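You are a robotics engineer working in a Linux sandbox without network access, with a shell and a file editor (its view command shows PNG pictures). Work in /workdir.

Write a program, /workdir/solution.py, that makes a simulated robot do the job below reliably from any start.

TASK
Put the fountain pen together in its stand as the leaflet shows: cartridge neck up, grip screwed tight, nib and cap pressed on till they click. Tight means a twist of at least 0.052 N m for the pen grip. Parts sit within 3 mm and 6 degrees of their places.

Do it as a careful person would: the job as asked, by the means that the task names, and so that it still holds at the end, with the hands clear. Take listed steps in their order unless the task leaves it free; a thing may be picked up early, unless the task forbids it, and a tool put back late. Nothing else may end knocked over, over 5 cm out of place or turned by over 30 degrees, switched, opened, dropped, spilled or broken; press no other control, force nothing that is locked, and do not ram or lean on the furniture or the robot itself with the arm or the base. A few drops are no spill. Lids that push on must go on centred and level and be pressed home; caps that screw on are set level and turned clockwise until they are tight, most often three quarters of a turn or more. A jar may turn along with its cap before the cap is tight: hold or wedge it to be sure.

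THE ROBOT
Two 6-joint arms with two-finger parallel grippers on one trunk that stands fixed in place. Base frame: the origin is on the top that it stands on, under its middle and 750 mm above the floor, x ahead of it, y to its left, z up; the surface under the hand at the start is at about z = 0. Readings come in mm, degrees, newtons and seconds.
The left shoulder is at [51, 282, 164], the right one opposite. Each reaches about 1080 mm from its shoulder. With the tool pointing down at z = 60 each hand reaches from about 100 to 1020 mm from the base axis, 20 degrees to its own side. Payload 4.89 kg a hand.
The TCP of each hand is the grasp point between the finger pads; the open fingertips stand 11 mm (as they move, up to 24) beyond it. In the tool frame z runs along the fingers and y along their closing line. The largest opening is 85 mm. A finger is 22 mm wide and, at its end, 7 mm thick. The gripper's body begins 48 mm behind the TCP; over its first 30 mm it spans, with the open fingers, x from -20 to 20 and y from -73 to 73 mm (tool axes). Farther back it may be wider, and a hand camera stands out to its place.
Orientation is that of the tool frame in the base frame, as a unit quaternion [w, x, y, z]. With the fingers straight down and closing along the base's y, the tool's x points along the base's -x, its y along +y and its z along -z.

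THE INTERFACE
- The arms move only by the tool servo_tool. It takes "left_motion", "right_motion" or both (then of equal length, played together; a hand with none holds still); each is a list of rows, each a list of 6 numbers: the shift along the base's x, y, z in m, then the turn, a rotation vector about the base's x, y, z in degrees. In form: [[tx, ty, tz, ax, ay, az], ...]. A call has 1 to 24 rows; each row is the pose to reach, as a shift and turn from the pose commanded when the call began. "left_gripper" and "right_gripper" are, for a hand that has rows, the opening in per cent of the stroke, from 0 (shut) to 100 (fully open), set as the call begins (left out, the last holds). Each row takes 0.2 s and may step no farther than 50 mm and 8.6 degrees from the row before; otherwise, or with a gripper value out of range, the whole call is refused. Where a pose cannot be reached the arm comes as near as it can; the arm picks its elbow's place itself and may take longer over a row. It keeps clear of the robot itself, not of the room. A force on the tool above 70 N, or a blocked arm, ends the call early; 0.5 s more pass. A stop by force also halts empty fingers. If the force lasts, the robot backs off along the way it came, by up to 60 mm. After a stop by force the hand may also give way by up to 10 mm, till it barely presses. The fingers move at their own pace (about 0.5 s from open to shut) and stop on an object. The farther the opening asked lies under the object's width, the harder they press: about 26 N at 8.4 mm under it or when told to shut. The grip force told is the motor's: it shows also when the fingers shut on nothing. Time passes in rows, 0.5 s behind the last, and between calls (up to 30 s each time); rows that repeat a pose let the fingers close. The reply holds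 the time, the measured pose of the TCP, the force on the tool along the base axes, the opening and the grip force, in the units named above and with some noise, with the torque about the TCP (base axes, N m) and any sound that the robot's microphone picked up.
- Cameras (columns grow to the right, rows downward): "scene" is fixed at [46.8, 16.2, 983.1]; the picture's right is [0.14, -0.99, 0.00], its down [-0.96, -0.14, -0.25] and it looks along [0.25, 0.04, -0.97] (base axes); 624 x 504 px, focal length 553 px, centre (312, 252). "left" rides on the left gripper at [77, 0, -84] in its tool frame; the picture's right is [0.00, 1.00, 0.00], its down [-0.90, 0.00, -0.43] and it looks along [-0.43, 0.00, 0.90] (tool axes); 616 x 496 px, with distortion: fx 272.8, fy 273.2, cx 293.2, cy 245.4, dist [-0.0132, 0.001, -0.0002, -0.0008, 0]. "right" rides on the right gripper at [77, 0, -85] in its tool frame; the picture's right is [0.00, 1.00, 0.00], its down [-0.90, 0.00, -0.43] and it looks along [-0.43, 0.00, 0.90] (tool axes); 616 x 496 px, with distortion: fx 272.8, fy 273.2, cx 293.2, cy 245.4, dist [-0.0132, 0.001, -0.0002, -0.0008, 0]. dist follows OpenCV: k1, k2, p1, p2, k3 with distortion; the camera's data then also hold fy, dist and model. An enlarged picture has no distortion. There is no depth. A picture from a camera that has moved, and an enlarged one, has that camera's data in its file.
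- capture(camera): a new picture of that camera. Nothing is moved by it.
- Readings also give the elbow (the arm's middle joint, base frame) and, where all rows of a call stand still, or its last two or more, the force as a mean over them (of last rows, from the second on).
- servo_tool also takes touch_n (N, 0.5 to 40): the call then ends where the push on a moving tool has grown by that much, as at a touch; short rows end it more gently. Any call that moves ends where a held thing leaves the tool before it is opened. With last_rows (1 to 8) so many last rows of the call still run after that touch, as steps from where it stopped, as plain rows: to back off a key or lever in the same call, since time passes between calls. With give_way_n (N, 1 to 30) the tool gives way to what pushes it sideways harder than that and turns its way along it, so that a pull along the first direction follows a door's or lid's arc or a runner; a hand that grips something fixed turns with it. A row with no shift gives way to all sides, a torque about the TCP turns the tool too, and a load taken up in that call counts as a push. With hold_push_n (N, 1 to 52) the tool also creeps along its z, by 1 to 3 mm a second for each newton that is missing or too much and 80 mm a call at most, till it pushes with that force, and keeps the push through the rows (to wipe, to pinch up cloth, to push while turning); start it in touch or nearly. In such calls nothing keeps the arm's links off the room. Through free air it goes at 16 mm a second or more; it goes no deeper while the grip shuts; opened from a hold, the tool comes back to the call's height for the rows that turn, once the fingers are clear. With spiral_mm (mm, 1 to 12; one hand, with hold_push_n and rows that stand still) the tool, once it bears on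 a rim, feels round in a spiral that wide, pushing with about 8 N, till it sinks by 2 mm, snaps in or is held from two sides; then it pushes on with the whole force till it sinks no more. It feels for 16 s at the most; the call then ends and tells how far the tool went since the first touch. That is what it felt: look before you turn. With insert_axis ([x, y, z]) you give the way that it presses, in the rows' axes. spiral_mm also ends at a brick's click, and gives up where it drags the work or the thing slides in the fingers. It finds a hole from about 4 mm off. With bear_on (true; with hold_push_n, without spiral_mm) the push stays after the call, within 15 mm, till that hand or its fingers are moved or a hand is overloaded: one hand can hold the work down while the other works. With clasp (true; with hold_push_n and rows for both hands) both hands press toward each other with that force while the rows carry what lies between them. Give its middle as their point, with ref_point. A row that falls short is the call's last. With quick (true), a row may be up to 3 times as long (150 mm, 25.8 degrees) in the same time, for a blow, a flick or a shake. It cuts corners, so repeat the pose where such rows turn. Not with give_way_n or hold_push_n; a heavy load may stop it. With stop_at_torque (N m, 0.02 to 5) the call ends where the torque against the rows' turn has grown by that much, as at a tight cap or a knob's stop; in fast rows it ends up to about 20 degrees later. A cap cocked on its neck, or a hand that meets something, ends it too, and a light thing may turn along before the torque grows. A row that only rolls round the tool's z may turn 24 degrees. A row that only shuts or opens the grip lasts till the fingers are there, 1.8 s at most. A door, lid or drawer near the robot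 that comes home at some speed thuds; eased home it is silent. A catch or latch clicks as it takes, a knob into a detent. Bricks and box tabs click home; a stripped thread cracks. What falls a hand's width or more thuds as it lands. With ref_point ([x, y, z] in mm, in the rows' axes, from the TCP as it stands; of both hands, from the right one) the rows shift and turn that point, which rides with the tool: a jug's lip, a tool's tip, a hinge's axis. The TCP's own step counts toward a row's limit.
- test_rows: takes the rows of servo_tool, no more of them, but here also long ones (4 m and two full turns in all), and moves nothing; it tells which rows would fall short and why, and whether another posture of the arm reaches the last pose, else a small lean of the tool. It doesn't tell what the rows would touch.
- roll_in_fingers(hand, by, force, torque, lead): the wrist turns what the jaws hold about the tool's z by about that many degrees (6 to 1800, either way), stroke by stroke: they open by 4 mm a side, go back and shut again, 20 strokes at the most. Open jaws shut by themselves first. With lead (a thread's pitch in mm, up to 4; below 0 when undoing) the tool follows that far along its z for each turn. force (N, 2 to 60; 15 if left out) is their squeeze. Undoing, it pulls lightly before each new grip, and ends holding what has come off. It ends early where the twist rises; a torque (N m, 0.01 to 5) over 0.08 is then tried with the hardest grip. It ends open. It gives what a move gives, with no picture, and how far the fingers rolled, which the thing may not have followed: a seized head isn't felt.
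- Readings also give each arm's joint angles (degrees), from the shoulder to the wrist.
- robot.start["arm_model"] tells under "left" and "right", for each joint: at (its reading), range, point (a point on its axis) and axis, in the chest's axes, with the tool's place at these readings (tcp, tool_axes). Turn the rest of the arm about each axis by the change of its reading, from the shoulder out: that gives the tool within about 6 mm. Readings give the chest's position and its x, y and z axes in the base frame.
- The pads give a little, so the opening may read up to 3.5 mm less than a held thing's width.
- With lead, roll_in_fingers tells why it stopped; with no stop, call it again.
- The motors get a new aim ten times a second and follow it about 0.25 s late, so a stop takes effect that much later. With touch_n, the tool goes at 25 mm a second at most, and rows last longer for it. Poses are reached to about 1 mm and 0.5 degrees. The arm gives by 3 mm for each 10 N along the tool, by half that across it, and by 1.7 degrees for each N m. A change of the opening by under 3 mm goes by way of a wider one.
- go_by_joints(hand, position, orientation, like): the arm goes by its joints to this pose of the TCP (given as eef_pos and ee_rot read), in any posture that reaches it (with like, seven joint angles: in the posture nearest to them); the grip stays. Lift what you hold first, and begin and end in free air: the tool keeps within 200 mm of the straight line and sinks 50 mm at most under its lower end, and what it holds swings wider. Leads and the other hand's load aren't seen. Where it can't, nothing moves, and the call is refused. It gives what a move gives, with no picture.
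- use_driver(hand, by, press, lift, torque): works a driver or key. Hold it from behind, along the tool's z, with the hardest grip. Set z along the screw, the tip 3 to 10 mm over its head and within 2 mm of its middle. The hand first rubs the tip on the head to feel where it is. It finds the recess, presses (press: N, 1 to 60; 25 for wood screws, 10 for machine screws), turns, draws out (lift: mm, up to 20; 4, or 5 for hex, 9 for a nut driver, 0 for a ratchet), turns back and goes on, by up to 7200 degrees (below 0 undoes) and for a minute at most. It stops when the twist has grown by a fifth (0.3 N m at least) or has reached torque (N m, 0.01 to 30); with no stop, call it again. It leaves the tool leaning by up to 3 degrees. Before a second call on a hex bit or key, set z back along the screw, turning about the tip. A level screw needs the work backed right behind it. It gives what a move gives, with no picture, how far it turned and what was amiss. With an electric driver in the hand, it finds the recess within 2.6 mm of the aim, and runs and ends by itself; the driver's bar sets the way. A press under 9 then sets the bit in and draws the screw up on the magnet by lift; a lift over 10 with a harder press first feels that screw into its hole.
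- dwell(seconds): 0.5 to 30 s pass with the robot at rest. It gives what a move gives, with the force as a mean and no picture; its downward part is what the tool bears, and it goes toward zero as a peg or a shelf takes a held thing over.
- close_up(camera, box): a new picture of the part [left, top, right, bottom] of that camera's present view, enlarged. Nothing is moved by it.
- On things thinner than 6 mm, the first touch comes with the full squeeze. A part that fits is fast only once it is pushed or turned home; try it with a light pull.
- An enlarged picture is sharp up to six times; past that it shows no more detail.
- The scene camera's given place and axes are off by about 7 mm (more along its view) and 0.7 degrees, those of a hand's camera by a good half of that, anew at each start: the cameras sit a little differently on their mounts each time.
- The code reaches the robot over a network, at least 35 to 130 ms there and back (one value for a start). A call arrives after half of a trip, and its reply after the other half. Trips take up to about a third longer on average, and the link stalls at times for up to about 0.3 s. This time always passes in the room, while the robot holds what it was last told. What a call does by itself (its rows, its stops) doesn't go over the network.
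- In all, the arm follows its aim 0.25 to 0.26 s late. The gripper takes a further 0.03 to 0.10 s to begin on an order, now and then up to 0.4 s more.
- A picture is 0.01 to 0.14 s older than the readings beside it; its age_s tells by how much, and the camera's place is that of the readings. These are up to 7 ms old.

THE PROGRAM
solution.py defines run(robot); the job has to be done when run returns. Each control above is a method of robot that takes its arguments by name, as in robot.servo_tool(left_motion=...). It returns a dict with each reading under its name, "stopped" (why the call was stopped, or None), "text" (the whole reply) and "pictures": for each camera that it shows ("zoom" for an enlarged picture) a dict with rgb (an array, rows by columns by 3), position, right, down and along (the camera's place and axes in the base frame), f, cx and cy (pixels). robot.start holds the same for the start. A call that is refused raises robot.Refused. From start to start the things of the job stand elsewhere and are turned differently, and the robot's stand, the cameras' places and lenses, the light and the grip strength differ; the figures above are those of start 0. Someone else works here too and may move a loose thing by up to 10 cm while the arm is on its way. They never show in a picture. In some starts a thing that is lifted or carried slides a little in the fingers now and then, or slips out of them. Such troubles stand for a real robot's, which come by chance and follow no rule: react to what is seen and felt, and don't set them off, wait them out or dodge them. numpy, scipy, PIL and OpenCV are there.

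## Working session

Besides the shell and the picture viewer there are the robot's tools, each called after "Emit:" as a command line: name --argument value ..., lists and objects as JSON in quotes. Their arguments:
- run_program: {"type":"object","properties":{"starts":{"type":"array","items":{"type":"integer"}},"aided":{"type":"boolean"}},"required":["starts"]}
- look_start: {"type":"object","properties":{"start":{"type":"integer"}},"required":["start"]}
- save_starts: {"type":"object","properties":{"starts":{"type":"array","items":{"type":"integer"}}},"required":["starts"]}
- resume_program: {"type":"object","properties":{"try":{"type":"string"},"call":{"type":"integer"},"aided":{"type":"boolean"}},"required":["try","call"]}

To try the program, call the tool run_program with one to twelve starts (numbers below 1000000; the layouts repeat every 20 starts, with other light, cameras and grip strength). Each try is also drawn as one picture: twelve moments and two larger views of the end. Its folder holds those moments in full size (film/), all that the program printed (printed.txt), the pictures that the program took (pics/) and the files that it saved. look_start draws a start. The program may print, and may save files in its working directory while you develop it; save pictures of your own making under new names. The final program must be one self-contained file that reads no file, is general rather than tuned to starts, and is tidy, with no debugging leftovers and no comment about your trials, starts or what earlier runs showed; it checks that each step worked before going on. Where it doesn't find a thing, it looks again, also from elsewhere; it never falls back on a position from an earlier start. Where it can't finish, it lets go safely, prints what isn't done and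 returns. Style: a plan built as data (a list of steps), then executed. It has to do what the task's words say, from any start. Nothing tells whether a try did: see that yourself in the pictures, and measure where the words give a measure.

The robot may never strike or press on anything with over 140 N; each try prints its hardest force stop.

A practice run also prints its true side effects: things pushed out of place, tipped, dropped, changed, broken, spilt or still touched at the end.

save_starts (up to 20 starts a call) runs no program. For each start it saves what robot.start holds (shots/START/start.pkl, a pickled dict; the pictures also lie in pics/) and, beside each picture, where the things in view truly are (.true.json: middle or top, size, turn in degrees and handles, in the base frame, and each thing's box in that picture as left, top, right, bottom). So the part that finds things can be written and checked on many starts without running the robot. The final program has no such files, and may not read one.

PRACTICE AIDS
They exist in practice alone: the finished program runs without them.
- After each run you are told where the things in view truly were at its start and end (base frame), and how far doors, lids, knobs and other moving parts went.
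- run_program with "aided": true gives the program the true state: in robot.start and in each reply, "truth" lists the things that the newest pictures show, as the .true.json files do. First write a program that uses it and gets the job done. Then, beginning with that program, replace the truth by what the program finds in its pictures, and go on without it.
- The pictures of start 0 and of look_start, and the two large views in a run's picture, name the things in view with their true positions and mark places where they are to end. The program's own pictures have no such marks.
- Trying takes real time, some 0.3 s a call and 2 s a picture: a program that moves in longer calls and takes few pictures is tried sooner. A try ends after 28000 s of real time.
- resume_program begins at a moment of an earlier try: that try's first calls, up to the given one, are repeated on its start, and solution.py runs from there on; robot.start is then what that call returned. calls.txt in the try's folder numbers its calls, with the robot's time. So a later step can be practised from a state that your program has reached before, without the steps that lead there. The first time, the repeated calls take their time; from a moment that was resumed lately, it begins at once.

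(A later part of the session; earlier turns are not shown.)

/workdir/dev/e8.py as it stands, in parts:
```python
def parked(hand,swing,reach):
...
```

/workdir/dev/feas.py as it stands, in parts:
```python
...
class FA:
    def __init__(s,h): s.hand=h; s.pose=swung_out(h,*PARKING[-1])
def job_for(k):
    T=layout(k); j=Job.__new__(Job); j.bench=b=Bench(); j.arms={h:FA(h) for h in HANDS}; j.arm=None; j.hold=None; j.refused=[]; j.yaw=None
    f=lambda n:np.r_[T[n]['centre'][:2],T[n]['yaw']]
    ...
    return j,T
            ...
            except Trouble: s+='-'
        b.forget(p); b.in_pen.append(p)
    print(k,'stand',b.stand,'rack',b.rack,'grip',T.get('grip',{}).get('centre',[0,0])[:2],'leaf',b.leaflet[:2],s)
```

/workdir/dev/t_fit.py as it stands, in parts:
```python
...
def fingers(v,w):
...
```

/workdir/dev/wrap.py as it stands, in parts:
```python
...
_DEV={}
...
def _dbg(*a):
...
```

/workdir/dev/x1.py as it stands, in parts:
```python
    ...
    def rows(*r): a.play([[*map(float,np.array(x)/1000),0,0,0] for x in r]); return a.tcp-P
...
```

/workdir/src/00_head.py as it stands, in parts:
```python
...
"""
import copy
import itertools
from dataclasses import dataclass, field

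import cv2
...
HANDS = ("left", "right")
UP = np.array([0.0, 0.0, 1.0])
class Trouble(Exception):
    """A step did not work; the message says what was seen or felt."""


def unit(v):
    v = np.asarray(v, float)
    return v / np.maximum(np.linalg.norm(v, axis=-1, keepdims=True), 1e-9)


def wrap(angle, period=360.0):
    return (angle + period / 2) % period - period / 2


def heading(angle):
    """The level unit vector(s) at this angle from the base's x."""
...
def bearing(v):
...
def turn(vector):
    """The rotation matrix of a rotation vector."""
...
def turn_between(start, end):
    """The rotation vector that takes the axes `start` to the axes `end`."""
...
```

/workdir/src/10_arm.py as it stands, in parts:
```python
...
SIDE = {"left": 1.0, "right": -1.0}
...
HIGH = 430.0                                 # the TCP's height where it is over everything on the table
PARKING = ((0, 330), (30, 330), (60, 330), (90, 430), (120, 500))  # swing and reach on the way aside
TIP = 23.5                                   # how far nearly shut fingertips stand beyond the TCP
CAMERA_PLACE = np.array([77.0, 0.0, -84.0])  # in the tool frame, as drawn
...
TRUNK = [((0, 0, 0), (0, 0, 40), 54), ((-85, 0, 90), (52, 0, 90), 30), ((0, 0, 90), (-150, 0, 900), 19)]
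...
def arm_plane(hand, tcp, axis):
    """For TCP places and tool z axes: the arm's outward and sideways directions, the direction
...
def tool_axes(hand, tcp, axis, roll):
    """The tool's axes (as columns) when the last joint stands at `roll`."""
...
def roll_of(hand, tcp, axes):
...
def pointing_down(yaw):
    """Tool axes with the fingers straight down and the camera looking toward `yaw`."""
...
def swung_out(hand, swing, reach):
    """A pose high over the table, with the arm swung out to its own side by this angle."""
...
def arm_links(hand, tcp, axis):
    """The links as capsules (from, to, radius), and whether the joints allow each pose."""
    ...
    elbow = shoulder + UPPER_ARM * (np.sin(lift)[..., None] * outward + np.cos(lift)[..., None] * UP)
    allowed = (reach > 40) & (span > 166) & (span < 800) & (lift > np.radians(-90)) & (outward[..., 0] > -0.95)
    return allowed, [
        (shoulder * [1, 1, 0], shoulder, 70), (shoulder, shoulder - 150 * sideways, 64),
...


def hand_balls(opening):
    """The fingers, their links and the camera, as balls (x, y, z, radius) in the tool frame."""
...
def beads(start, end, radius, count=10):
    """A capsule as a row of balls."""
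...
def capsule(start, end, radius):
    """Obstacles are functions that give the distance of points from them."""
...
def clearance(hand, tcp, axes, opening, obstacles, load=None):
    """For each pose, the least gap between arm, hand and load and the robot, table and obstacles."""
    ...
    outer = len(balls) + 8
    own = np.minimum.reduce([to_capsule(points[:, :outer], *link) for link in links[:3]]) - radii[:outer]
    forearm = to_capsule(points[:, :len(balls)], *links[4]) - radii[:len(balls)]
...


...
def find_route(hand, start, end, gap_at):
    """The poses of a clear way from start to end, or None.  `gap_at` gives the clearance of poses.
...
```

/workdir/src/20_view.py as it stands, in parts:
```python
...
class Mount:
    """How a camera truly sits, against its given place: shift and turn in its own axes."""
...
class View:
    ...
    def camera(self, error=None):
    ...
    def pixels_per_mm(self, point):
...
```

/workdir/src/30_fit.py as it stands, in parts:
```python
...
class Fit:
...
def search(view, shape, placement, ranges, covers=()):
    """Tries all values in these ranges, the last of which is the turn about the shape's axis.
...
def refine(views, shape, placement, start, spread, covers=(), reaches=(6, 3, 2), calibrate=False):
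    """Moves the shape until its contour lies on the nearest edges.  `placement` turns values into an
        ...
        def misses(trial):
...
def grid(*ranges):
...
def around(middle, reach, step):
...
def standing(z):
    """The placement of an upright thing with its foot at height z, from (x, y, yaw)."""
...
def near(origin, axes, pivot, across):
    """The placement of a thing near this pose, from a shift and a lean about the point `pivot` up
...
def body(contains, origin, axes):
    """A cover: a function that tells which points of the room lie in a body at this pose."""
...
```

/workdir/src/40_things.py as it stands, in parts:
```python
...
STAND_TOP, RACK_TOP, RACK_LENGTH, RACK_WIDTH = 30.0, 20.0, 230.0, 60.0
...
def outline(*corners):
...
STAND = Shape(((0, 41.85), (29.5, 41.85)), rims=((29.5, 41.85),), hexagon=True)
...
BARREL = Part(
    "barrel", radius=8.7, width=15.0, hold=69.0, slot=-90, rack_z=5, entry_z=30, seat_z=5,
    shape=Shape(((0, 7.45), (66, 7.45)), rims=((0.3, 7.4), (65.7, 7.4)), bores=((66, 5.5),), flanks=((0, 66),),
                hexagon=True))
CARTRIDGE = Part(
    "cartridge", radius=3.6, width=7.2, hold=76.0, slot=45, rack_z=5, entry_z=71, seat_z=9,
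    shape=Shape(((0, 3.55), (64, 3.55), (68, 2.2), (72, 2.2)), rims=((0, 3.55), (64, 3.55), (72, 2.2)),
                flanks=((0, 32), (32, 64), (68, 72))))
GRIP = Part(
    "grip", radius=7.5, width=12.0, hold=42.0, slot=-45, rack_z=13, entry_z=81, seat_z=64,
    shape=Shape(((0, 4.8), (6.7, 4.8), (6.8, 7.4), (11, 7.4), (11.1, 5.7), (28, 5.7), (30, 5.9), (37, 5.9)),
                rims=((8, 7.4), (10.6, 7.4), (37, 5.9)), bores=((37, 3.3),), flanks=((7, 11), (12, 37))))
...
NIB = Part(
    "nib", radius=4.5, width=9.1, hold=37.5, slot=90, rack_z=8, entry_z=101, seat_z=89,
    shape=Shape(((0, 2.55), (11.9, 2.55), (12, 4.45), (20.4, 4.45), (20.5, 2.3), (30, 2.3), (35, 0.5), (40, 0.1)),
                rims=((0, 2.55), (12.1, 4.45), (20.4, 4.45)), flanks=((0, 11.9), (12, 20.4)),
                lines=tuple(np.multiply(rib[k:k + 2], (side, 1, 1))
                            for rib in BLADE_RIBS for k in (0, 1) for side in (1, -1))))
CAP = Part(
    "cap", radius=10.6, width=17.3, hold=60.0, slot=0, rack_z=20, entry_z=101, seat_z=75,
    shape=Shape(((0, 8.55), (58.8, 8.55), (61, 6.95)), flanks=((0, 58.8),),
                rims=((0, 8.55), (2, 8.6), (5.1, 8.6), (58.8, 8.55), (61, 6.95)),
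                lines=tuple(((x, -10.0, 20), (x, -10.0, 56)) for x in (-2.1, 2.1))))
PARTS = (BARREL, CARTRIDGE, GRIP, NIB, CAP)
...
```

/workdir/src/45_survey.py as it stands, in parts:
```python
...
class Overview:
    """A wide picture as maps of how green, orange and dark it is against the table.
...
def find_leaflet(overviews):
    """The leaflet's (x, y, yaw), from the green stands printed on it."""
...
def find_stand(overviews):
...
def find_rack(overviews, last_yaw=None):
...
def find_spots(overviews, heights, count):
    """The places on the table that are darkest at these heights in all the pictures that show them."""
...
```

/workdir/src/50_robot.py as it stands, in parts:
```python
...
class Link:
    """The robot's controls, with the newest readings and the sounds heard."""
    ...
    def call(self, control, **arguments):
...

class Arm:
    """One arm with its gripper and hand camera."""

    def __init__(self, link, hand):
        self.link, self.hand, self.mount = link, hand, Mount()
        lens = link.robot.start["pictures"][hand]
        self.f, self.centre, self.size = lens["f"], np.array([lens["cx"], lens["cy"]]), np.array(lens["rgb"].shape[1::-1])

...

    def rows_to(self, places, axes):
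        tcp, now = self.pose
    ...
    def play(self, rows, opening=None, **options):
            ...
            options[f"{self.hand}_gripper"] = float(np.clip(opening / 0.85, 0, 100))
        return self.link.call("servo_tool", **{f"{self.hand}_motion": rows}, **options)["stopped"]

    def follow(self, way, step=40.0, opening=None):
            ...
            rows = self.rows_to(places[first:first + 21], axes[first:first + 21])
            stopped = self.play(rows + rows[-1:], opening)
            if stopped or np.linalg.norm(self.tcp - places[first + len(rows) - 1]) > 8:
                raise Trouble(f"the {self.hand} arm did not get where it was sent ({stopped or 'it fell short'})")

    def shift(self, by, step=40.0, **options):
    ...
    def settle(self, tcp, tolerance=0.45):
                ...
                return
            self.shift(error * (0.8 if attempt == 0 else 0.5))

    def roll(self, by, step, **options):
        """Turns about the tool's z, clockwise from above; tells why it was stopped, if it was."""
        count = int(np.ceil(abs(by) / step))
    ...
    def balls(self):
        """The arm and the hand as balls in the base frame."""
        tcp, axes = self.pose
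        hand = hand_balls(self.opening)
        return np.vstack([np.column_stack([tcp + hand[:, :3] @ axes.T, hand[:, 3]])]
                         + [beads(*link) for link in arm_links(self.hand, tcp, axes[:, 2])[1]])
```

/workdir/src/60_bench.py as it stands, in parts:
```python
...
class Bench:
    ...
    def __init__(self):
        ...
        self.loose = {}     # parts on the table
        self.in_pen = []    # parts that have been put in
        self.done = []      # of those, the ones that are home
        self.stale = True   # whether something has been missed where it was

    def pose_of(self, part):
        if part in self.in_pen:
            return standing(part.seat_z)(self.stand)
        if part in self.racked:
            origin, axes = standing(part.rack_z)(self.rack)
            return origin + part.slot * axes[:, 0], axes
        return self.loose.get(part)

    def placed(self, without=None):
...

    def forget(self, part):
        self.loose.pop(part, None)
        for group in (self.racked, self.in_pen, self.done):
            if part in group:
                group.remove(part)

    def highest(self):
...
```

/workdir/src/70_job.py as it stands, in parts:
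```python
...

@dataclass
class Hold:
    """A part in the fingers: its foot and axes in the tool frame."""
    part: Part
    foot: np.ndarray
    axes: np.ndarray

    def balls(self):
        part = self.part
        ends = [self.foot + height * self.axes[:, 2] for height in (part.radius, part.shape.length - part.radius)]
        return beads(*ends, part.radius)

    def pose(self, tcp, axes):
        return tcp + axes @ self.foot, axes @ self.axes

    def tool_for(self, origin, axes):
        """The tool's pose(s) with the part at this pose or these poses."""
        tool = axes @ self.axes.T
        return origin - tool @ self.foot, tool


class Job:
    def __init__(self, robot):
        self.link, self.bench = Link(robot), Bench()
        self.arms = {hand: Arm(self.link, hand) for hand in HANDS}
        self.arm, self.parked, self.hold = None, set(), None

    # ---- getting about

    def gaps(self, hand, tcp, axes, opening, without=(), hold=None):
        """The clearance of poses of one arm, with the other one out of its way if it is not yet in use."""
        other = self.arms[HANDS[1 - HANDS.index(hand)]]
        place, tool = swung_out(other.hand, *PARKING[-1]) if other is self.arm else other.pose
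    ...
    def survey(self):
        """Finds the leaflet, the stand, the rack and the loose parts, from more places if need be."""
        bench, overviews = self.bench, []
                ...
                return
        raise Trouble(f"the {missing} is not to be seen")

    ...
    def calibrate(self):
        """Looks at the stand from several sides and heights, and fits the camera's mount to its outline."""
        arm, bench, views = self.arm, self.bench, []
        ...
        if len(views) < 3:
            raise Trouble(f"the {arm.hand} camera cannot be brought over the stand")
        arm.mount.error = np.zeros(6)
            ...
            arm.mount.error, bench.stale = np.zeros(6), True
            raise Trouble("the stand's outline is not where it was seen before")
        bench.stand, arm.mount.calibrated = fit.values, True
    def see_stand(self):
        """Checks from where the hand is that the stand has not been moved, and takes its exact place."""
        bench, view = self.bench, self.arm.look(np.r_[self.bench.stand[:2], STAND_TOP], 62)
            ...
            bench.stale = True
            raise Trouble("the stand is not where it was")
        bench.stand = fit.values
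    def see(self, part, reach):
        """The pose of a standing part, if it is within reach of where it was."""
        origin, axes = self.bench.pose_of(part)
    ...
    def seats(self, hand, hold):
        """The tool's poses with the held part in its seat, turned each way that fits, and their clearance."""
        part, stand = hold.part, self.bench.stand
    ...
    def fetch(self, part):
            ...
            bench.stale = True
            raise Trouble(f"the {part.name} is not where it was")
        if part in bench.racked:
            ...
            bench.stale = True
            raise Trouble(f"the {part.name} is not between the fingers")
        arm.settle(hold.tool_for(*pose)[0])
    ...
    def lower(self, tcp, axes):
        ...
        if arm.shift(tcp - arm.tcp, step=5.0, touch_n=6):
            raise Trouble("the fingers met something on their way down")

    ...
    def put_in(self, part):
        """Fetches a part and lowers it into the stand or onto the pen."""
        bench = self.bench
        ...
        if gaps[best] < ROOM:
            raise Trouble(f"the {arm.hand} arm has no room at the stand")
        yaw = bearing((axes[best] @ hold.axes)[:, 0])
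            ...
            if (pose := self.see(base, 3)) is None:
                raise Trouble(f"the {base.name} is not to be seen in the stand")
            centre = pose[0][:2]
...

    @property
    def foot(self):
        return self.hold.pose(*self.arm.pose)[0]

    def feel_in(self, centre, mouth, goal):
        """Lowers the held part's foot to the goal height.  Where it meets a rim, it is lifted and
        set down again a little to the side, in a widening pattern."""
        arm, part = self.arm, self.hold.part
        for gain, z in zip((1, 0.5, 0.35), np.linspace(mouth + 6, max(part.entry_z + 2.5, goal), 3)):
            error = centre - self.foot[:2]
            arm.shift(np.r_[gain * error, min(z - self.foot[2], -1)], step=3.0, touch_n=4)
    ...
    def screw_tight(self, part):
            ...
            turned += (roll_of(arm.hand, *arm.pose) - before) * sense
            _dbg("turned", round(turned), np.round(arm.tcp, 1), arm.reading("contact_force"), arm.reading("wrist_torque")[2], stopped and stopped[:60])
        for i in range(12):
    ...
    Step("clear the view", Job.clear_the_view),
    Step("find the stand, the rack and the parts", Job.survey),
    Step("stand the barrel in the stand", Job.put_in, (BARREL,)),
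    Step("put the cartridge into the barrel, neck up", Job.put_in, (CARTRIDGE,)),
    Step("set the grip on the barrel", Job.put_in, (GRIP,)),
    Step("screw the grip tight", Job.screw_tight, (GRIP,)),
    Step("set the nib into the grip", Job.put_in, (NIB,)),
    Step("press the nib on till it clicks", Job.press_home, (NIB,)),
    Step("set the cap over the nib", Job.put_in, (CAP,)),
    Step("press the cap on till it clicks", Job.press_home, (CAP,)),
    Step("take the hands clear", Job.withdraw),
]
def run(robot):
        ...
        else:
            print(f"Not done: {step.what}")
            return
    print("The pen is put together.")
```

```bash
cd /workdir; cp src/70_job.py dev/old_job.py; rm src/70_job.py
python3 - <<'E'
s=open('src/10_arm.py').read()
s=s.replace("for link in links[:3]]) - radii[:outer]","for link in links[:3]]) - radii[:outer] - 8")
s=s.replace("""    allowed = (reach > 40) & (span > 166) & (span < 800) & (lift > np.radians(-90)) & (outward[..., 0] > -0.95)
""","""    allowed = ((reach > 40) & (span > 166) & (span < 800) & (lift > np.radians(-90)) & (outward[..., 0] > -0.95)
               & (abs(np.sum(axis * sideways, -1)) < 0.87))
""")
open('src/10_arm.py','w').write(s)
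s=open('src/00_head.py').read()
s=s.replace("import itertools\n","import itertools\nfrom collections import Counter\n")
open('src/00_head.py','w').write(s)

s=open('src/50_robot.py').read()
s=s.replace('''class Arm:
    """One arm with its gripper and hand camera."""

    def __init__(self, link, hand):
        self.link, self.hand, self.mount = link, hand, Mount()
''','''@dataclass
class Hold:
    """A part in the fingers: its foot and axes in the tool frame."""
    part: Part
    foot: np.ndarray
    axes: np.ndarray

    @classmethod
    def of(cls, part, pose, tcp, tool):
        return cls(part, (pose[0] - tcp) @ tool, tool.T @ pose[1])

    def balls(self):
        part = self.part
        ends = [self.foot + height * self.axes[:, 2] for height in (part.radius, part.shape.length - part.radius)]
        return beads(*ends, part.radius)

    def pose(self, tcp, axes):
        return tcp + axes @ self.foot, axes @ self.axes

    def tool_for(self, origin, axes):
        """The tool's pose(s) with the part at this pose or these poses."""
        tool = axes @ self.axes.T
        return origin - tool @ self.foot, tool


class Arm:
    """One arm with its gripper and hand camera."""

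    def __init__(self, link, hand):
        self.link, self.hand, self.mount, self.hold = link, hand, Mount(), None
        self.misses = []    # poses that it has fallen short of
''')
s=s.replace('''    def rows_to(self''','''    @property
    def foot(self):
        """The place of the held part's foot."""
        return self.hold.pose(*self.pose)[0]

    @property
    def wrist_roll(self):
        return float(roll_of(self.hand, *self.pose))

    def rows_to(self''')
s=s.replace('''        return self.link.call("servo_tool", **{f"{self.hand}_motion": rows}, **options)["stopped"]
''','''        stopped = self.link.call("servo_tool", **{f"{self.hand}_motion": rows}, **options)["stopped"]
        if self.hold and (self.opening < 0.6 * self.hold.part.width or "left the" in (stopped or "")):
            name, self.hold = self.hold.part.name, None
            raise Trouble(f"the {name} has slipped out of the fingers")
        return stopped

    def fell_short(self, tcp, axes):
        self.misses.append((tcp, axes))
        return Trouble(f"the {self.hand} arm did not get to {np.round(tcp)}")
''')
s=s.replace('''            stopped = self.play(rows + rows[-1:], opening)
            if stopped or np.linalg.norm(self.tcp - places[first + len(rows) - 1]) > 8:
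                raise Trouble(f"the {self.hand} arm did not get where it was sent ({stopped or 'it fell short'})")
''','''            if self.play(rows + rows[-1:], opening) or np.linalg.norm(self.tcp - places[first + len(rows) - 1]) > 8:
                raise self.fell_short(*way[-1])
''')
s=s.replace('''            self.shift(error * (0.8 if attempt == 0 else 0.5))
''','''            self.shift(error * (0.8 if attempt == 0 else 0.5))
        if np.linalg.norm(tcp - self.tcp) > 2:
            raise self.fell_short(tcp, self.axes)
''')
s=s.replace('''        """The arm and the hand as balls in the base frame."""
        tcp, axes = self.pose
        hand = hand_balls(self.opening)
''','''        """The arm, the hand and what it holds as balls in the base frame."""
        tcp, axes = self.pose
        hand = np.vstack([hand_balls(self.opening)] + ([self.hold.balls()] if self.hold else []))
''')
open('src/50_robot.py','w').write(s)

s=open('src/60_bench.py').read()
s=s.replace('''        self.in_pen = []    # parts that have been put in
        self.done = []      # of those, the ones that are home
        self.stale = True   # whether something has been missed where it was
''','''        self.in_pen = {}    # parts that have been put in, with their turn against the stand
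        self.stale = True   # whether something has been missed where it was
''')
s=s.replace("return standing(part.seat_z)(self.stand)","return standing(part.seat_z)(self.stand + [0, 0, self.in_pen[part]])")
s=s.replace('''        if part in self.racked:
            origin, axes = standing(part.rack_z)(self.rack)
            return origin + part.slot * axes[:, 0], axes
        return self.loose.get(part)
''','''        return self.slot_of(part) if part in self.racked else self.loose.get(part)

    def slot_of(self, part):
        origin, axes = standing(part.rack_z)(self.rack)
        return origin + part.slot * axes[:, 0], axes
''')
s=s.replace('''        for group in (self.racked, self.in_pen, self.done):
            if part in group:
                group.remove(part)
''','''        self.in_pen.pop(part, None)
        self.racked = [other for other in self.racked if other is not part]

    def mouth(self):
        """The height of the top of the stand or of the pen in it."""
        return max([STAND_TOP] + [part.seat_z + part.shape.length for part in self.in_pen])
''')
open('src/60_bench.py','w').write(s)
E
cat > src/70_moving.py <<'E'

# ---------------------------------------------------------------- getting about

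ROOM = 2.0          # the least gap that the hand keeps from things
SPREAD = 16.0       # how much wider than a part the fingers open


class Mover:
    """Moves one arm at a time over the table, with the other one out of its way."""

    def __init__(self, robot):
        self.link, self.bench = Link(robot), Bench()
        self.arms = {hand: Arm(self.link, hand) for hand in HANDS}
        self.arm, self.parked = self.arms["left"], set()

    def gaps(self, hand, tcp, axes, opening, without=(), hold=None):
        """The clearance of poses of one arm; if it is not the one in use, once that one is parked."""
        other = self.arms[HANDS[1 - HANDS.index(hand)]]
        place, tool = swung_out(other.hand, *PARKING[-1]) if other is self.arm else other.pose
        obstacles = [capsule(*link) for link in arm_links(other.hand, place, tool[:, 2])[1]]
        obstacles += [capsule(place, place - 100 * tool[:, 2], 110), *self.bench.obstacles(without)]
        return clearance(hand, tcp, axes, opening, obstacles, hold and hold.balls())

    def room(self, hand, tcp, axes, opening, without=(), hold=None):
        """The clearance of poses to choose from; none near a pose that the arm has fallen short of."""
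        gaps = self.gaps(hand, tcp, axes, opening, without, hold)
        for place, tool in self.arms[hand].misses:
            gaps[(np.linalg.norm(tcp - place, axis=1) < 25) & (axes[..., 0] @ tool[:, 0] > 0.8)] = -99
        return gaps

    def travel(self, pose, opening=None):
        arm = self.arm
        width = max(arm.opening, opening or 0)
        way = find_route(arm.hand, arm.pose, pose,
                         lambda tcp, axes: self.gaps(arm.hand, tcp, axes, width, hold=arm.hold))
        if way is None:
            raise arm.fell_short(*pose)
        arm.follow(way[1:], step=25.0 if arm.hold else 40.0, opening=opening)

    def lowest(self, tcp, axes):
        """The height of the lowest point of the hand, and of what it holds, at this pose."""
        balls = np.vstack([hand_balls(0)] + ([self.arm.hold.balls()] if self.arm.hold else []))
        return float(np.min(tcp[2] + balls[:, :3] @ axes[2] - balls[:, 3]))

    def over(self, tcp, axes):
        """This pose, lifted until the hand and what it holds are over all the parts."""
        return tcp + max(self.bench.highest() + 15 - self.lowest(tcp, axes), 0) * UP, axes

    def rise(self):
        """Lifts the hand straight up, slowly at first, until it is over all the parts."""
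        arm = self.arm
        top, axes = self.over(*arm.pose)
        if top[2] - arm.tcp[2] > 35:
            arm.follow([(arm.tcp + 30 * UP, axes)], step=8.0)
            arm.follow([(top, axes)], step=25.0)
        elif top[2] - arm.tcp[2] > 1:
            arm.follow([(top, axes)], step=8.0)

    def switch_to(self, hand):
        """Parks the arm in use at its side and brings this one over the table."""
        arm = self.arm
        if arm.hand != hand and arm.hand not in self.parked:
            self.rise()
            swing = SIDE[arm.hand] * bearing(arm_plane(arm.hand, arm.tcp, arm.axes[:, 2])[0])
            way = [swung_out(arm.hand, *stop) for stop in PARKING if stop[0] > min(swing, 60) - 15]
            self.travel(way[0])
            arm.follow(way[1:])
            self.parked.add(arm.hand)
        self.arm = self.arms[hand]
        if hand in self.parked:
            self.parked.remove(hand)
            self.arm.follow([swung_out(hand, *stop) for stop in PARKING[-2::-1]])

    def clear_the_view(self):
        for arm in self.arms.values():
            if arm.hand not in self.parked:
                arm.follow([(np.r_[arm.tcp[:2], HIGH], arm.axes)])
        self.switch_to("right")

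    def hover_near(self, place, yaw=None):
        """Goes to where the camera looks down on this place, if it can toward `yaw`;
        tells whether there is room for that."""
        arm, yaws = self.arm, np.arange(-180, 180, 15.0)
        axes = np.array([pointing_down(way) for way in yaws])
        turns = abs(wrap(yaws - (bearing(-arm.axes[:, 0]) if yaw is None else yaw)))
        for ahead, extra in itertools.product((20, 60, -40), (5, 65)):
            tcp = np.r_[place[:2], self.over(np.zeros(3), axes[0])[0][2] + extra] + ahead * heading(yaws)
            gaps = self.room(arm.hand, tcp, axes, max(arm.opening, 30), hold=arm.hold)
            if gaps.max() > 12:
                best = np.argmax(np.where(gaps > 12, np.minimum(gaps, 18) - turns / 15, -99))
                self.travel((tcp[best], axes[best]), opening=None if arm.hold else 30)
                return True
        return False

E
cat > src/75_looking.py <<'E'

# ---------------------------------------------------------------- looking

SURE = 0.55         # the support from which a fit counts as the thing itself
SURVEYS = (((300, 170, 380, -25), (300, 140, 330, 25.5), (300, -140, 330, 25.5)),   # x, y, z and lean of the tool
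           ((300, 0, 420, -25), (230, 0, 360, 25.5), (330, 0, 400, 12)))


def spins(shape, reach):
    """The turns about its axis at which a shape is tried."""
    return around(0, reach, 4) if shape.hexagon or shape.lines else [0.0]


class Looker(Mover):
    """Keeps what is known of the table up to date with the hand cameras."""

    def use(self, hand):
        self.switch_to(hand)
        if not self.arm.mount.calibrated:
            self.calibrate()

    def overview(self, x, y, z, lean):
        self.travel((np.array([x, y, z + 40 * bool(self.arm.hold)], float), turn([0, lean, 0]) @ pointing_down(0)))
        return Overview(self.arm.look(), np.vstack([arm.balls() for arm in self.arms.values()]
                                                   + [beads(*part) for part in TRUNK]))

    def survey(self):
        """Finds the leaflet, the stand, the rack and the loose parts, from more places if need be."""
        bench, overviews, missing = self.bench, [], "leaflet"
        self.rise()
        for stops in SURVEYS:
            for stop in stops:
                with contextlib.suppress(NoWay):
                    overviews.append(self.overview(*stop))
            leaflet = find_leaflet(overviews) if overviews else None
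            if leaflet is None:
                continue
            bench.leaflet = leaflet
            table = [overview.without([bench.leaflet_hull()]) for overview in overviews]
            stand, rack = find_stand(table), find_rack(table, None if bench.rack is None else bench.rack[2])
            if stand is None or rack is None:
                missing = "stand" if stand is None else "rack"
                continue
            if bench.stand is not None:
                stand[2] = bench.stand[2] + wrap(stand[2] - bench.stand[2], 60)
            bench.stand, bench.rack, bench.loose = stand, rack, {}
            if not self.arm.mount.calibrated:
                self.calibrate()
                bench.rack = rack if (again := find_rack(table, rack[2])) is None else again
            missing = self.find_parts(table)
            if not missing:
                bench.stale = False
                return
        raise Trouble(f"the {missing} is not to be seen")

    def find_parts(self, overviews):
        """Looks for the parts whose place is not known: closely at the dark spots on the table,
        then in the pen and in the rack.  Names a part that it has not found."""
        bench, hold = self.bench, self.arm.hold
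        wanted = [part for part in PARTS if bench.pose_of(part) is None and not (hold and hold.part is part)]
        overviews = [overview.without(bench.hulls()) for overview in overviews]
        for spot in find_spots(overviews, (6, 14, 22, 30), 6):
            if wanted and self.hover_near(spot):
                view = self.arm.look(np.r_[spot, 15], 45)
                fits = {part: self.fit_standing(view, part, *standing(0)([*spot, 0]), 14) for part in wanted}
                part = max(fits, key=lambda part: fits[part].support)
                if fits[part].support > SURE:
                    bench.loose[part] = fits[part].origin, fits[part].axes
                    wanted.remove(part)
        for part in wanted:
            if not self.find_in_pen(part) and not self.find_in_rack(part):
                return part.name
        return None

    def find_in_pen(self, part):
        bench = self.bench
        if len(bench.in_pen) == PARTS.index(part):
            bench.in_pen[part] = 0.0
            if self.hover_near(bench.stand) and self.height_in_pen(part) is not None:
                return True
            bench.forget(part)
        return False

    def find_in_rack(self, part):
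        bench = self.bench
        bench.racked.append(part)
        if self.hover_near(bench.slot_of(part)[0]) and self.see(part, 6):
            return True
        bench.forget(part)
        return False

    def calibrate(self):
        """Looks at the stand from several sides and heights, and fits the camera's mount to its outline."""
        arm, bench, views = self.arm, self.bench, []
        rolls = np.arange(-160, 161, 10.0)
        for share, ahead, rise in ((0.5, 0, 60), (0.0, 45, 0), (0.25, 40, 110), (0.75, 20, 0), (1.0, 45, 110)):
            centre = np.tile(np.r_[bench.stand[:2], bench.highest() + 45 + rise], (len(rolls), 1))
            axes = tool_axes(arm.hand, centre, np.tile(-UP, (len(rolls), 1)), rolls)
            tcp = centre - ahead * axes[..., 0]
            free = np.flatnonzero(self.room(arm.hand, tcp, axes, 30) > 15)
            if len(free):
                choice = free[round(share * (len(free) - 1))]
                with contextlib.suppress(NoWay):
                    self.travel((tcp[choice], axes[choice]), opening=30)
                    views.append(arm.look(np.r_[bench.stand[:2], STAND_TOP], 62))
        if len(views) < 3:
            raise Trouble(f"the {arm.hand} camera cannot be brought over the stand")
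        arm.mount.error = np.zeros(6)
        arm.mount.offset = np.mean([v.given_place - v.pose[0] - v.pose[1] @ CAMERA_PLACE for v in views], axis=0)
        fit = refine(views, STAND, standing(0), bench.stand, (8, 8, 5), bench.covers(),
                     reaches=(40, 20, 10, 5, 3, 2), calibrate=True)
        if fit.support < 0.85:
            arm.mount.error = np.zeros(6)
            raise Missed("the stand's outline is not where it was seen before")
        bench.stand, arm.mount.calibrated = fit.values, True

    def covers(self, part=None):
        """The bodies that may hide this part, or the stand, from the camera."""
        hold = self.arm.hold
        held = [body(hold.part.shape.contains, *hold.pose(*self.arm.pose))] if hold and hold.part is not part else []
        return self.bench.covers(part) + held

    def see_stand(self):
        """Checks from where the hand is that the stand has not been moved, and takes its exact place."""
        bench, view = self.bench, self.arm.look(np.r_[self.bench.stand[:2], STAND_TOP], 62)
        fit = refine([view], STAND, standing(0), bench.stand, (4, 4, 4), self.covers(), reaches=(16, 8, 3, 2))
        if fit.support < SURE:
            raise Missed("the stand is not where it was")
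        bench.stand = fit.values

    def fit_standing(self, view, part, origin, axes, reach):
        """Finds a part within reach of this pose, at the same height; it may lean a little in a hole."""
        shape, covers = part.shape, self.covers(part)
        placement = near(origin, axes, shape.length, view.given_axes[:, 0])
        places = around(0, reach, 2.4 / view.pixels_per_mm(origin))
        rough = search(view, shape, placement, (places, places, [0], [0], [0], [0]), covers)
        rough = search(view, shape, placement, (
            around(rough[0], 0.6, 0.3), around(rough[1], 0.6, 0.3), [0], around(0, 3, 1) if origin[2] > 1 else [0],
            [0], spins(shape, 28)), covers)
        return refine([view], shape, placement, rough, (2, 2, 0.01, 0.5, 0.2, 5), covers)

    def see(self, part, reach):
        """The pose of a standing part, if it is within reach of where it was."""
        origin, axes = self.bench.pose_of(part)
        view = self.arm.look(origin + 0.6 * part.shape.length * UP, 32 + reach)
        fit = self.fit_standing(view, part, origin, axes, reach)
        _dbg("see", part.name, np.round(fit.values, 1), round(fit.support, 2))
        return (fit.origin, fit.axes) if fit.support > SURE else None

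    def see_mouth(self, part):
        """The middle of the opening that this part goes into or over."""
        self.see_stand()
        if part is BARREL:
            return self.bench.stand[:2]
        base = GRIP if part in (NIB, CAP) else BARREL
        if (pose := self.see(base, 3)) is None:
            raise Missed(f"the {base.name} is not to be seen in the stand")
        return (pose[0] + base.shape.length * pose[1][:, 2])[:2]

    def height_in_pen(self, part):
        """How far over its seat a part stands on the stand's axis, or None if it is not seen there."""
        self.see_stand()
        shape, covers, (origin, axes) = part.shape, self.covers(part), self.bench.pose_of(part)
        view = self.arm.look(origin + 0.7 * shape.length * UP, 36)
        placement = near(origin, axes, 0, view.given_axes[:, 0])
        rough = search(view, shape, placement, (
            [0], around(0, 1.5, 0.25), np.arange(-4, 12, 0.3), [0], [0], spins(shape, 28)), covers)
        fit = refine([view], shape, placement, rough, (0.1, 1, 2, 0.5, 0.2, 5), covers)
        _dbg("height", part.name, np.round(fit.values, 1), round(fit.support, 2))
        return fit.values[2] if fit.support > SURE else None

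    def see_hold(self):
        """Measures how the part sits in the fingers; it may have slid or turned in them."""
        arm, part = self.arm, self.arm.hold.part
        shape, covers, (origin, axes) = part.shape, self.covers(part), arm.hold.pose(*arm.pose)
        view = arm.look(origin + 0.55 * shape.length * axes[:, 2], 16 + 0.2 * shape.length)
        placement = near(origin, axes, (arm.tcp + 14 * arm.axes[:, 2] - origin) @ axes[:, 2], arm.axes[:, 1])
        fit = refine([view], shape, placement, np.zeros(6), (1, 1, 0.02, 0.7, 1, 4), covers, reaches=(12, 6, 3, 2))
        rough = search(view, shape, placement, (
            [0], around(0, 0.75, 0.25), np.arange(-10, 2, 0.4), [0], around(0, 6, 0.5), [0]), covers)
        rough = search(view, shape, placement, (
            *(around(x, 0.2, 0.2) for x in rough[:2]), *([x] for x in rough[2:5]), spins(shape, 32)), covers)
        slid = abs(rough[2]) > 1.4
        other = refine([view], shape, placement, rough * [1, 1, slid, 1, 1, 1],
                       (1, 1, 2 if slid else 0.02, 0.7, 1, 4), covers, reaches=(12, 6, 3, 2))
        _dbg("hold", part.name, np.round(fit.values, 1), round(fit.support, 2), np.round(other.values, 1), round(other.support, 2))
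        if other.support > fit.support + 0.03:
            fit = other
        arm.hold = Hold.of(part, (fit.origin, fit.axes), *arm.pose)
        return fit.support

E
cat > src/80_job.py <<'E'

# ---------------------------------------------------------------- the job

TIGHT = 0.09        # N m; the twist aimed at, safely over the 0.052 asked for
PINCH = {BARREL: 0.5, CARTRIDGE: 0.0, GRIP: 3.0, NIB: 3.0, CAP: 3.0}    # how far over its seat a part is set


class Job(Looker):
    def __init__(self, robot):
        super().__init__(robot)
        self.setbacks = Counter()   # how often an arm has failed to take a part
        self.clicked = set()

    # ---- taking a part and letting it go

    def grasps(self, part, origin, axes):
        """The ways to hold a standing part from above, with how much each is to be avoided."""
        if part.shape.hexagon:
            turns = np.arange(30, 390, 60)
        else:
            turns = np.add.outer([90, 270], around(0, 30, 15) if part is CAP else np.arange(-90, 90, 10)).ravel()
        for by, higher in itertools.product(turns, (0, 5) if part is GRIP else (0,)):
            tcp = origin + (part.hold + higher) * axes[:, 2]
            hidden_front = abs(wrap(by - 90)) / 30 + abs(wrap(by - 90, 180)) / 15 if part.shape.lines else 0
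            yield Hold.of(part, (origin, axes), tcp, pointing_down(bearing(axes[:, 0]) + by)), higher / 2 + hidden_front

    def seats(self, hand, hold):
        """The tool's poses with the held part in its seat, turned each way that fits, and their clearance."""
        part = hold.part
        turns = np.arange(0, 360, 15.0 if part in (CARTRIDGE, GRIP) else 60.0)
        tcp, axes = hold.tool_for(*standing(self.goal(hold))(self.bench.stand + np.outer(turns, [0, 0, 1])))
        gaps = [self.room(hand, tcp + z * UP, axes, part.width + SPREAD, PARTS) for z in (-3, 50, 100)]
        return turns, tcp, axes, np.minimum.reduce(gaps)

    @staticmethod
    def goal(hold):
        """The height to which a part's foot is lowered; for the cartridge, the fingers stay over the barrel."""
        part = hold.part
        if part is not CARTRIDGE:
            return part.seat_z + PINCH[part]
        return max(part.seat_z, part.entry_z + 2.5 + TIP - np.linalg.norm(hold.foot))

    def choose_grasp(self, part, origin, axes, hands=HANDS):
        """The arm and the hold that leave the most room, at the part and if possible at its seat."""
        holds, costs = zip(*self.grasps(part, origin, axes))
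        tcp, tools = map(np.array, zip(*[hold.tool_for(origin, axes) for hold in holds]))
        without, options = PARTS if part in self.bench.in_pen else [part], []
        for hand in hands:
            gaps = np.minimum.reduce([self.room(hand, tcp + z * UP, tools, part.width + SPREAD, without)
                                      for z in (0, 20, 45, 90)])
            at_seat = self.seats(hand, holds[0])[-1].max()
            scores = (np.minimum(gaps, 12) + (min(at_seat, 15) if at_seat > ROOM else -40) - np.array(costs)
                      - abs(roll_of(hand, tcp, tools)) / 80 + 6 * (hand == self.arm.hand) - 8 * self.setbacks[hand, part])
            options += [(score, hand, hold) for score, gap, hold in zip(scores, gaps, holds) if gap > ROOM]
        if not options:
            raise Missed(f"there is no room to take hold of the {part.name}")
        return max(options, key=lambda option: option[0])[1:]

    def take(self, part):
        """Grips a standing part from above."""
        bench = self.bench
        hand, hold = self.choose_grasp(part, *bench.pose_of(part))
        self.setbacks[hand, part] += 1
        self.use(hand)
        arm = self.arm
        self.travel(self.over(*hold.tool_for(*bench.pose_of(part))), part.width + SPREAD)
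        if (pose := self.see(part, 9)) is None:
            raise Missed(f"the {part.name} is not where it was")
        bench.note(part, pose)
        hold = self.choose_grasp(part, *pose, hands=[hand])[1]
        tcp, axes = hold.tool_for(*pose)
        self.travel((np.r_[tcp[:2], arm.tcp[2]], axes))
        arm.follow([(tcp + (part.shape.length - part.hold + TIP + 6) * UP, axes)], step=20.0)
        if arm.shift(tcp - arm.tcp, step=5.0, touch_n=6):
            raise Missed("the fingers met something on their way down")
        if (pose := self.see(part, 4)) is None:
            raise Missed(f"the {part.name} is not between the fingers")
        arm.settle(hold.tool_for(*pose)[0])
        self.close_on(part, pose)
        self.setbacks[hand, part] -= 1

    def close_on(self, part, pose):
        arm = self.arm
        arm.play([[0.0] * 6] * 5, opening=0)
        if abs(arm.opening - part.width) > 2.2:
            raise Missed(f"the fingers shut to {arm.opening:.1f} mm, which is not the {part.name}'s width")
        arm.hold = Hold.of(part, pose, *arm.pose)

    def fetch(self, part):
        self.take(part)
        self.see_hold()
        self.bench.forget(part)
        self.rise()

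    def let_go(self):
        arm = self.arm
        arm.hold = None
        arm.set_opening(min(arm.opening + SPREAD, 40))
        self.rise()

    def set_down(self):
        """Stands the held part on a free place of the table that both arms can reach."""
        arm, bench, hold = self.arm, self.bench, self.arm.hold
        spots = grid(np.arange(130, 400, 20.0), np.arange(-240, 241, 20.0), [0.0])
        free = np.minimum.reduce([obstacle(spots + 15 * UP) for obstacle in bench.obstacles()])
        spots = spots[np.argsort(np.linalg.norm(spots - [240, 0, 0], axis=1) / 10 - np.minimum(free, 60))[:24]]
        places = np.array([[x, y, yaw] for x, y, _ in spots for yaw in range(0, 360, 20)])
        tcp, axes = hold.tool_for(*standing(0)(places))
        gaps = np.minimum.reduce([self.room(arm.hand, tcp + z * UP, axes, hold.part.width + SPREAD) for z in (0, 45, 110)])
        best = np.argmax(np.minimum(gaps, 12) - np.arange(len(gaps)) / 200 - abs(roll_of(arm.hand, tcp, axes)) / 200)
        if gaps[best] < ROOM:
            raise Trouble(f"there is no room to set the {hold.part.name} down")
        self.travel(self.over(tcp[best], axes[best]))
        self.see_hold()
        arm.follow([arm.hold.tool_for(*standing(12)(places[best]))], step=12.0)
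        arm.shift(-15 * UP, step=1.0, touch_n=2)
        bench.loose[hold.part] = standing(0)([*arm.foot[:2], places[best, 2]])
        self.let_go()

    # ---- the steps

    def put_in(self, part):
        """Fetches a part and lowers it into the stand or onto the pen."""
        bench = self.bench
        if part in bench.in_pen:
            return
        if self.arm.hold is None:
            self.fetch(part)
        arm = self.arm
        turns, tcp, axes, gaps = self.seats(arm.hand, arm.hold)
        if gaps.max() < ROOM:
            self.set_down()
            raise Trouble(f"the {arm.hand} arm has no room at the stand")
        best = np.argmax(np.minimum(gaps, 14) - abs(roll_of(arm.hand, tcp, axes)) / 60
                         + 8 * (gaps > 4) * (turns == bench.in_pen.get(NIB)))
        mouth = bench.mouth()
        self.travel(self.over(tcp[best] + (mouth + 34 - self.goal(arm.hold)) * UP, axes[best]))
        centre = self.see_mouth(part)
        self.see_hold()
        arm.follow([arm.hold.tool_for(*standing(mouth + 9)([*centre, bench.stand[2] + turns[best]]))], step=12.0)
        self.link.sounds.clear()
        self.feel_in(centre, mouth)
        self.see_stand()
        bench.in_pen[part] = turns[best]

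    def feel_in(self, centre, mouth):
        """Lowers the held part to its goal.  Where it meets a rim, it is lifted and set down again
        a little to the side, in a widening pattern."""
        arm, part, goal = self.arm, self.arm.hold.part, self.goal(self.arm.hold)
        for gain, z in zip((1, 0.5, 0.35), np.linspace(mouth + 6, max(part.entry_z + 2.5, goal), 3)):
            arm.shift(np.r_[gain * (centre - arm.foot[:2]), min(z - arm.foot[2], -1)], step=3.0, touch_n=4)
        aim = centre
        for tap in range(30):
            for _ in range(5):
                left = arm.foot[2] - goal
                if left < 1 or arm.shift(-min(left, 24) * UP, step=1.0, touch_n=8 if part is BARREL else 3):
                    break
            _dbg("tap", part.name, tap, np.round(arm.foot[2], 1), np.round(np.r_[arm.foot[:2] - centre, 0] @ arm.axes, 2)[:2])
            if (left := arm.foot[2] - goal) < 2:
                return
            last, aim = aim, centre + 0.3 * np.sqrt(tap) * heading(137.5 * tap)[:2]
            aside = 0.35 * (last - arm.foot[:2]) + aim - last
            arm.play([[0, 0, 0.002, 0, 0, 0], [*map(float, aside / 1000), 0.0025, 0, 0, 0]])
        raise Trouble(f"the {part.name} stopped {left:.0f} mm short of its place")

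    def hold_in_pen(self, part):
        """Makes sure that the part is on the pen and in the fingers."""
        self.put_in(part)
        if self.arm.hold is None:
            self.take(part)

    def leave(self, part):
        """Lets go of a part in the pen and checks by sight that it is in its seat."""
        bench = self.bench
        self.put_in(part)
        if self.arm.hold:
            self.let_go()
        elif not self.hover_near(bench.stand):
            raise Trouble("the camera cannot be brought over the stand")
        height = self.height_in_pen(part)
        if height is None and self.hover_near(bench.stand, bearing(self.arm.axes[:, 1])):
            height = self.height_in_pen(part)
        if height is None:
            bench.forget(part)
            raise Missed(f"the {part.name} is not to be seen in its place")
        if height > 4:
            raise Trouble(f"the {part.name} stands {height:.0f} mm too high")

    def stroke(self):
        """The wrist's rolls between which the hand can turn freely over the pen, in clockwise order."""
        arm, rolls = self.arm, np.arange(160, -161, -5.0)
        tcp = np.tile(arm.tcp, (len(rolls), 1))
        axes = tool_axes(arm.hand, tcp, np.tile(-UP, (len(rolls), 1)), rolls)
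        if turn_between(axes[0], axes[1])[2] > 0:
            rolls, axes = rolls[::-1], axes[::-1]
        free = self.gaps(arm.hand, tcp, axes, GRIP.width + 12, PARTS) > ROOM
        first = last = int(np.argmin(abs(rolls - arm.wrist_roll)))
        while first > 0 and free[first - 1]:
            first -= 1
        while last < len(rolls) - 1 and free[last + 1]:
            last += 1
        return rolls[first], rolls[last]

    def screw_tight(self, part):
        """Turns the grip clockwise, stroke by stroke, until the measured twist says that it is tight."""
        self.hold_in_pen(part)
        arm, (begin, end) = self.arm, self.stroke()
        _dbg("screw", begin, end)
        if abs(end - begin) < 60:
            self.setbacks[arm.hand, part] += 3
            raise Trouble(f"the {arm.hand} hand has no room to turn the {part.name}")
        sense, turned = np.sign(end - begin), 0.0
        place, axes = np.r_[arm.foot[:2], part.seat_z + 2], arm.hold.pose(*arm.pose)[1]
        while turned < 1800:
            if (end - arm.wrist_roll) * sense < 40:
                arm.hold = None
                arm.set_opening(part.width + 12)
                for back in np.array_split(np.ones(round(abs(begin - arm.wrist_roll))), 2):
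                    arm.roll(-len(back), 20)
                arm.settle(place + part.hold * UP)
                self.close_on(part, (place, axes))
            before, step = arm.wrist_roll, 10 if turned < 800 else 4
            stopped = arm.roll(min((end - before) * sense - 20, 165, 24 * step), step, hold_push_n=4, stop_at_torque=0.07)
            turned += (arm.wrist_roll - before) * sense
            _dbg("turned", round(turned), np.round(arm.tcp, 1), arm.reading("contact_force"), arm.reading("wrist_torque")[2], stopped and stopped[:60])
            if stopped and self.tighten():
                return
        raise Trouble(f"the {part.name} does not get tight")

    def tighten(self):
        """Turns on in small steps, bearing down so that the stand stays put; tells whether the twist has risen."""
        arm = self.arm
        arm.shift(-3 * UP, step=0.5, touch_n=4)
        for _ in range(10):
            twist = arm.twist(3)
            _dbg("twist", round(twist, 3), round(arm.wrist_roll, 1), arm.tcp[2], arm.reading("contact_force"))
            if twist > 0.8 * TIGHT and (twist + 2 * arm.twist(6)) / 3 > TIGHT:
                arm.roll(-7, 2)     # the barrel goes back to the middle of its play in the stand
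                arm.shift(UP)
                return True
            arm.roll(1.5, 0.75)
        return False

    def press_home(self, part):
        """Pushes the part down in small steps until it has clicked and bears on its seat."""
        self.hold_in_pen(part)
        arm, link, push = self.arm, self.link, 0.0
        for _ in range(20):
            arm.play([[0, 0, -0.001, 0, 0, 0]] * 3)
            push = arm.reading("contact_force")[2]
            _dbg("press", round(arm.foot[2], 1), arm.reading("contact_force"), link.sounds)
            if any("snap" in sound or "click" in sound for sound in link.sounds):
                self.clicked.add(part)
            if push > (7 if part in self.clicked else 20) or arm.foot[2] < part.seat_z - 5:
                break
        arm.shift(max(0.3 * push, 0.5) * UP)
        if part not in self.clicked:
            raise Trouble(f"the {part.name} did not click under a push of {push:.0f} N")

    def withdraw(self):
        self.rise()
        self.travel(swung_out(self.arm.hand, *PARKING[0]))

    # ---- when a step has not worked

    def recover(self):
        """Gets the hand free and, if something was missed, looks over the table again."""
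        bench, hold = self.bench, self.arm.hold
        if hold is None or hold.part in bench.in_pen:
            self.let_go()
        self.rise()
        if bench.stale or any(bench.pose_of(part) is None and not (hold and hold.part is part) for part in PARTS):
            self.link.call("dwell", seconds=2)
            self.survey()

    def give_up(self):
        """Sets down what is held and takes the hand away."""
        for action in (self.set_down, self.let_go, self.withdraw):
            hold = self.arm.hold
            if action != self.set_down or hold and hold.part not in self.bench.in_pen:
                with contextlib.suppress(Trouble):
                    action()


@dataclass(frozen=True)
class Step:
    what: str
    action: object
    parts: tuple = ()


PLAN = [
    Step("lift the hands and swing the left arm aside", Job.clear_the_view),
    Step("find the stand, the rack and the parts", Job.survey),
    Step("stand the barrel in the stand", Job.put_in, (BARREL,)),
    Step("let go of the barrel and check it", Job.leave, (BARREL,)),
    Step("put the cartridge into the barrel, neck up", Job.put_in, (CARTRIDGE,)),
    Step("let go of the cartridge and check it", Job.leave, (CARTRIDGE,)),
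    Step("set the grip on the barrel", Job.put_in, (GRIP,)),
    Step("screw the grip tight", Job.screw_tight, (GRIP,)),
    Step("let go of the grip and check it", Job.leave, (GRIP,)),
    Step("set the nib into the grip", Job.put_in, (NIB,)),
    Step("press the nib on till it clicks", Job.press_home, (NIB,)),
    Step("let go of the nib and check it", Job.leave, (NIB,)),
    Step("set the cap over the nib", Job.put_in, (CAP,)),
    Step("press the cap on till it clicks", Job.press_home, (CAP,)),
    Step("let go of the cap and check it", Job.leave, (CAP,)),
    Step("take the hands clear", Job.withdraw),
]
PATIENCE = 6        # how many troubles one part may give before the job is left unfinished


def run(robot):
    job, troubles, index, troubled = Job(robot), Counter(), 0, False
    _DEV["arms"] = job.arms
    while index < len(PLAN):
        step = PLAN[index]
        _NOTE[0] = step.what
        try:
            if troubled and step.parts:
                job.recover()
            step.action(job, *step.parts)
            index, troubled = index + 1, False
        except Trouble as trouble:
            print(f"Trying to {step.what}: {trouble}.")
            _dbg("TROUBLE", trouble)
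            job.bench.stale |= isinstance(trouble, Missed)
            troubles[step.parts] += 1
            if troubles[step.parts] > PATIENCE:
                job.give_up()
                print("Not done: " + "; ".join(step.what for step in PLAN[index:-1]) + ".")
                return
            troubled = True
            if step.parts:
                index = next(k for k, other in enumerate(PLAN) if other.parts == step.parts)
    print("The pen is put together.")
E
python3 - <<'E'
s=open('/workdir/src/00_head.py').read()
s=s.replace("import copy\n","import contextlib\nimport copy\n")
s=s.replace('''what was seen or felt."""

''','''what was seen or felt."""


class Missed(Trouble):
    """Something is not where it was last seen."""


class NoWay(Trouble):
    """An arm cannot get to a pose."""

''')
open('/workdir/src/00_head.py','w').write(s)
s=open('/workdir/src/50_robot.py').read()
s=s.replace('return Trouble(f"the {self.hand} arm did not get to','return NoWay(f"the {self.hand} arm cannot get to')
open('/workdir/src/50_robot.py','w').write(s)
s=open('/workdir/src/60_bench.py').read()
s=s.replace('''    def forget(self''','''    def note(self, part, pose):
        """Takes in where a part has just been seen."""
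        if part in self.racked:
            self.rack[:2] += (pose[0] - self.slot_of(part)[0])[:2]
        elif part in self.loose:
            self.loose[part] = pose

    def forget(self''')
open('/workdir/src/60_bench.py','w').write(s)
s=open('/workdir/dev/feas.py').read()
s=s.replace("s.hand=h;","s.hand=h; s.misses=[];").replace("j.arm=None;","j.arm=j.arms['right']; j.setbacks=Counter();").replace("b.in_pen.append(p)","b.in_pen[p]=0")
open('/workdir/dev/feas.py','w').write(s)
E
dev/build.sh dev; python3 dev/feas.py | sed 's/\. / /g; s/  */ /g' | sed 's/stand.*leaf//'
```

```text
1636 solution.py
0  [500 205.] bar:lr car:lr gri:lr nib:lr cap:lr
1  [387 226.] bar:lr car:lr gri:lr nib:lr cap:lr
2  [382 314.] bar:lr car:lr gri:lr nib:lr cap:lr
3  [550 252.] bar:lr car:lr gri:lr nib:lr cap:lr
4  [509 163.] bar:lr car:lr gri:lr nib:l- cap:lr
5  [441 223.] bar:lr car:lr gri:l- nib:lr cap:lr
6  [366 268.] bar:lr car:lr gri:lr nib:lr cap:lr
7  [422 247.] bar:lr car:lr gri:l- nib:lr cap:lr
8  [377 320.] bar:lr car:lr gri:lr nib:lr cap:lr
9  [397 263.] bar:lr car:lr gri:lr nib:lr cap:lr
10  [464 227.] bar:lr car:lr gri:lr nib:lr cap:lr
11  [459 105.] bar:lr car:lr gri:l- nib:l- cap:lr
12  [405 164.] bar:lr car:lr gri:l- nib:l- cap:lr
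13  [426 265.] bar:lr car:lr ? nib:lr cap:lr
14  [416 280.] bar:lr car:lr gri:lr nib:lr cap:lr
15  [357 211.] bar:lr car:lr ? nib:l- cap:lr
16  [388 157.] bar:lr car:lr gri:lr nib:l- cap:lr
17  [400 207.] bar:lr car:lr ? nib:l- cap:lr
18  [421 267.] bar:lr car:lr gri:lr nib:lr cap:lr
19  [376 149.] bar:lr car:lr gri:lr nib:l- cap:lr
```

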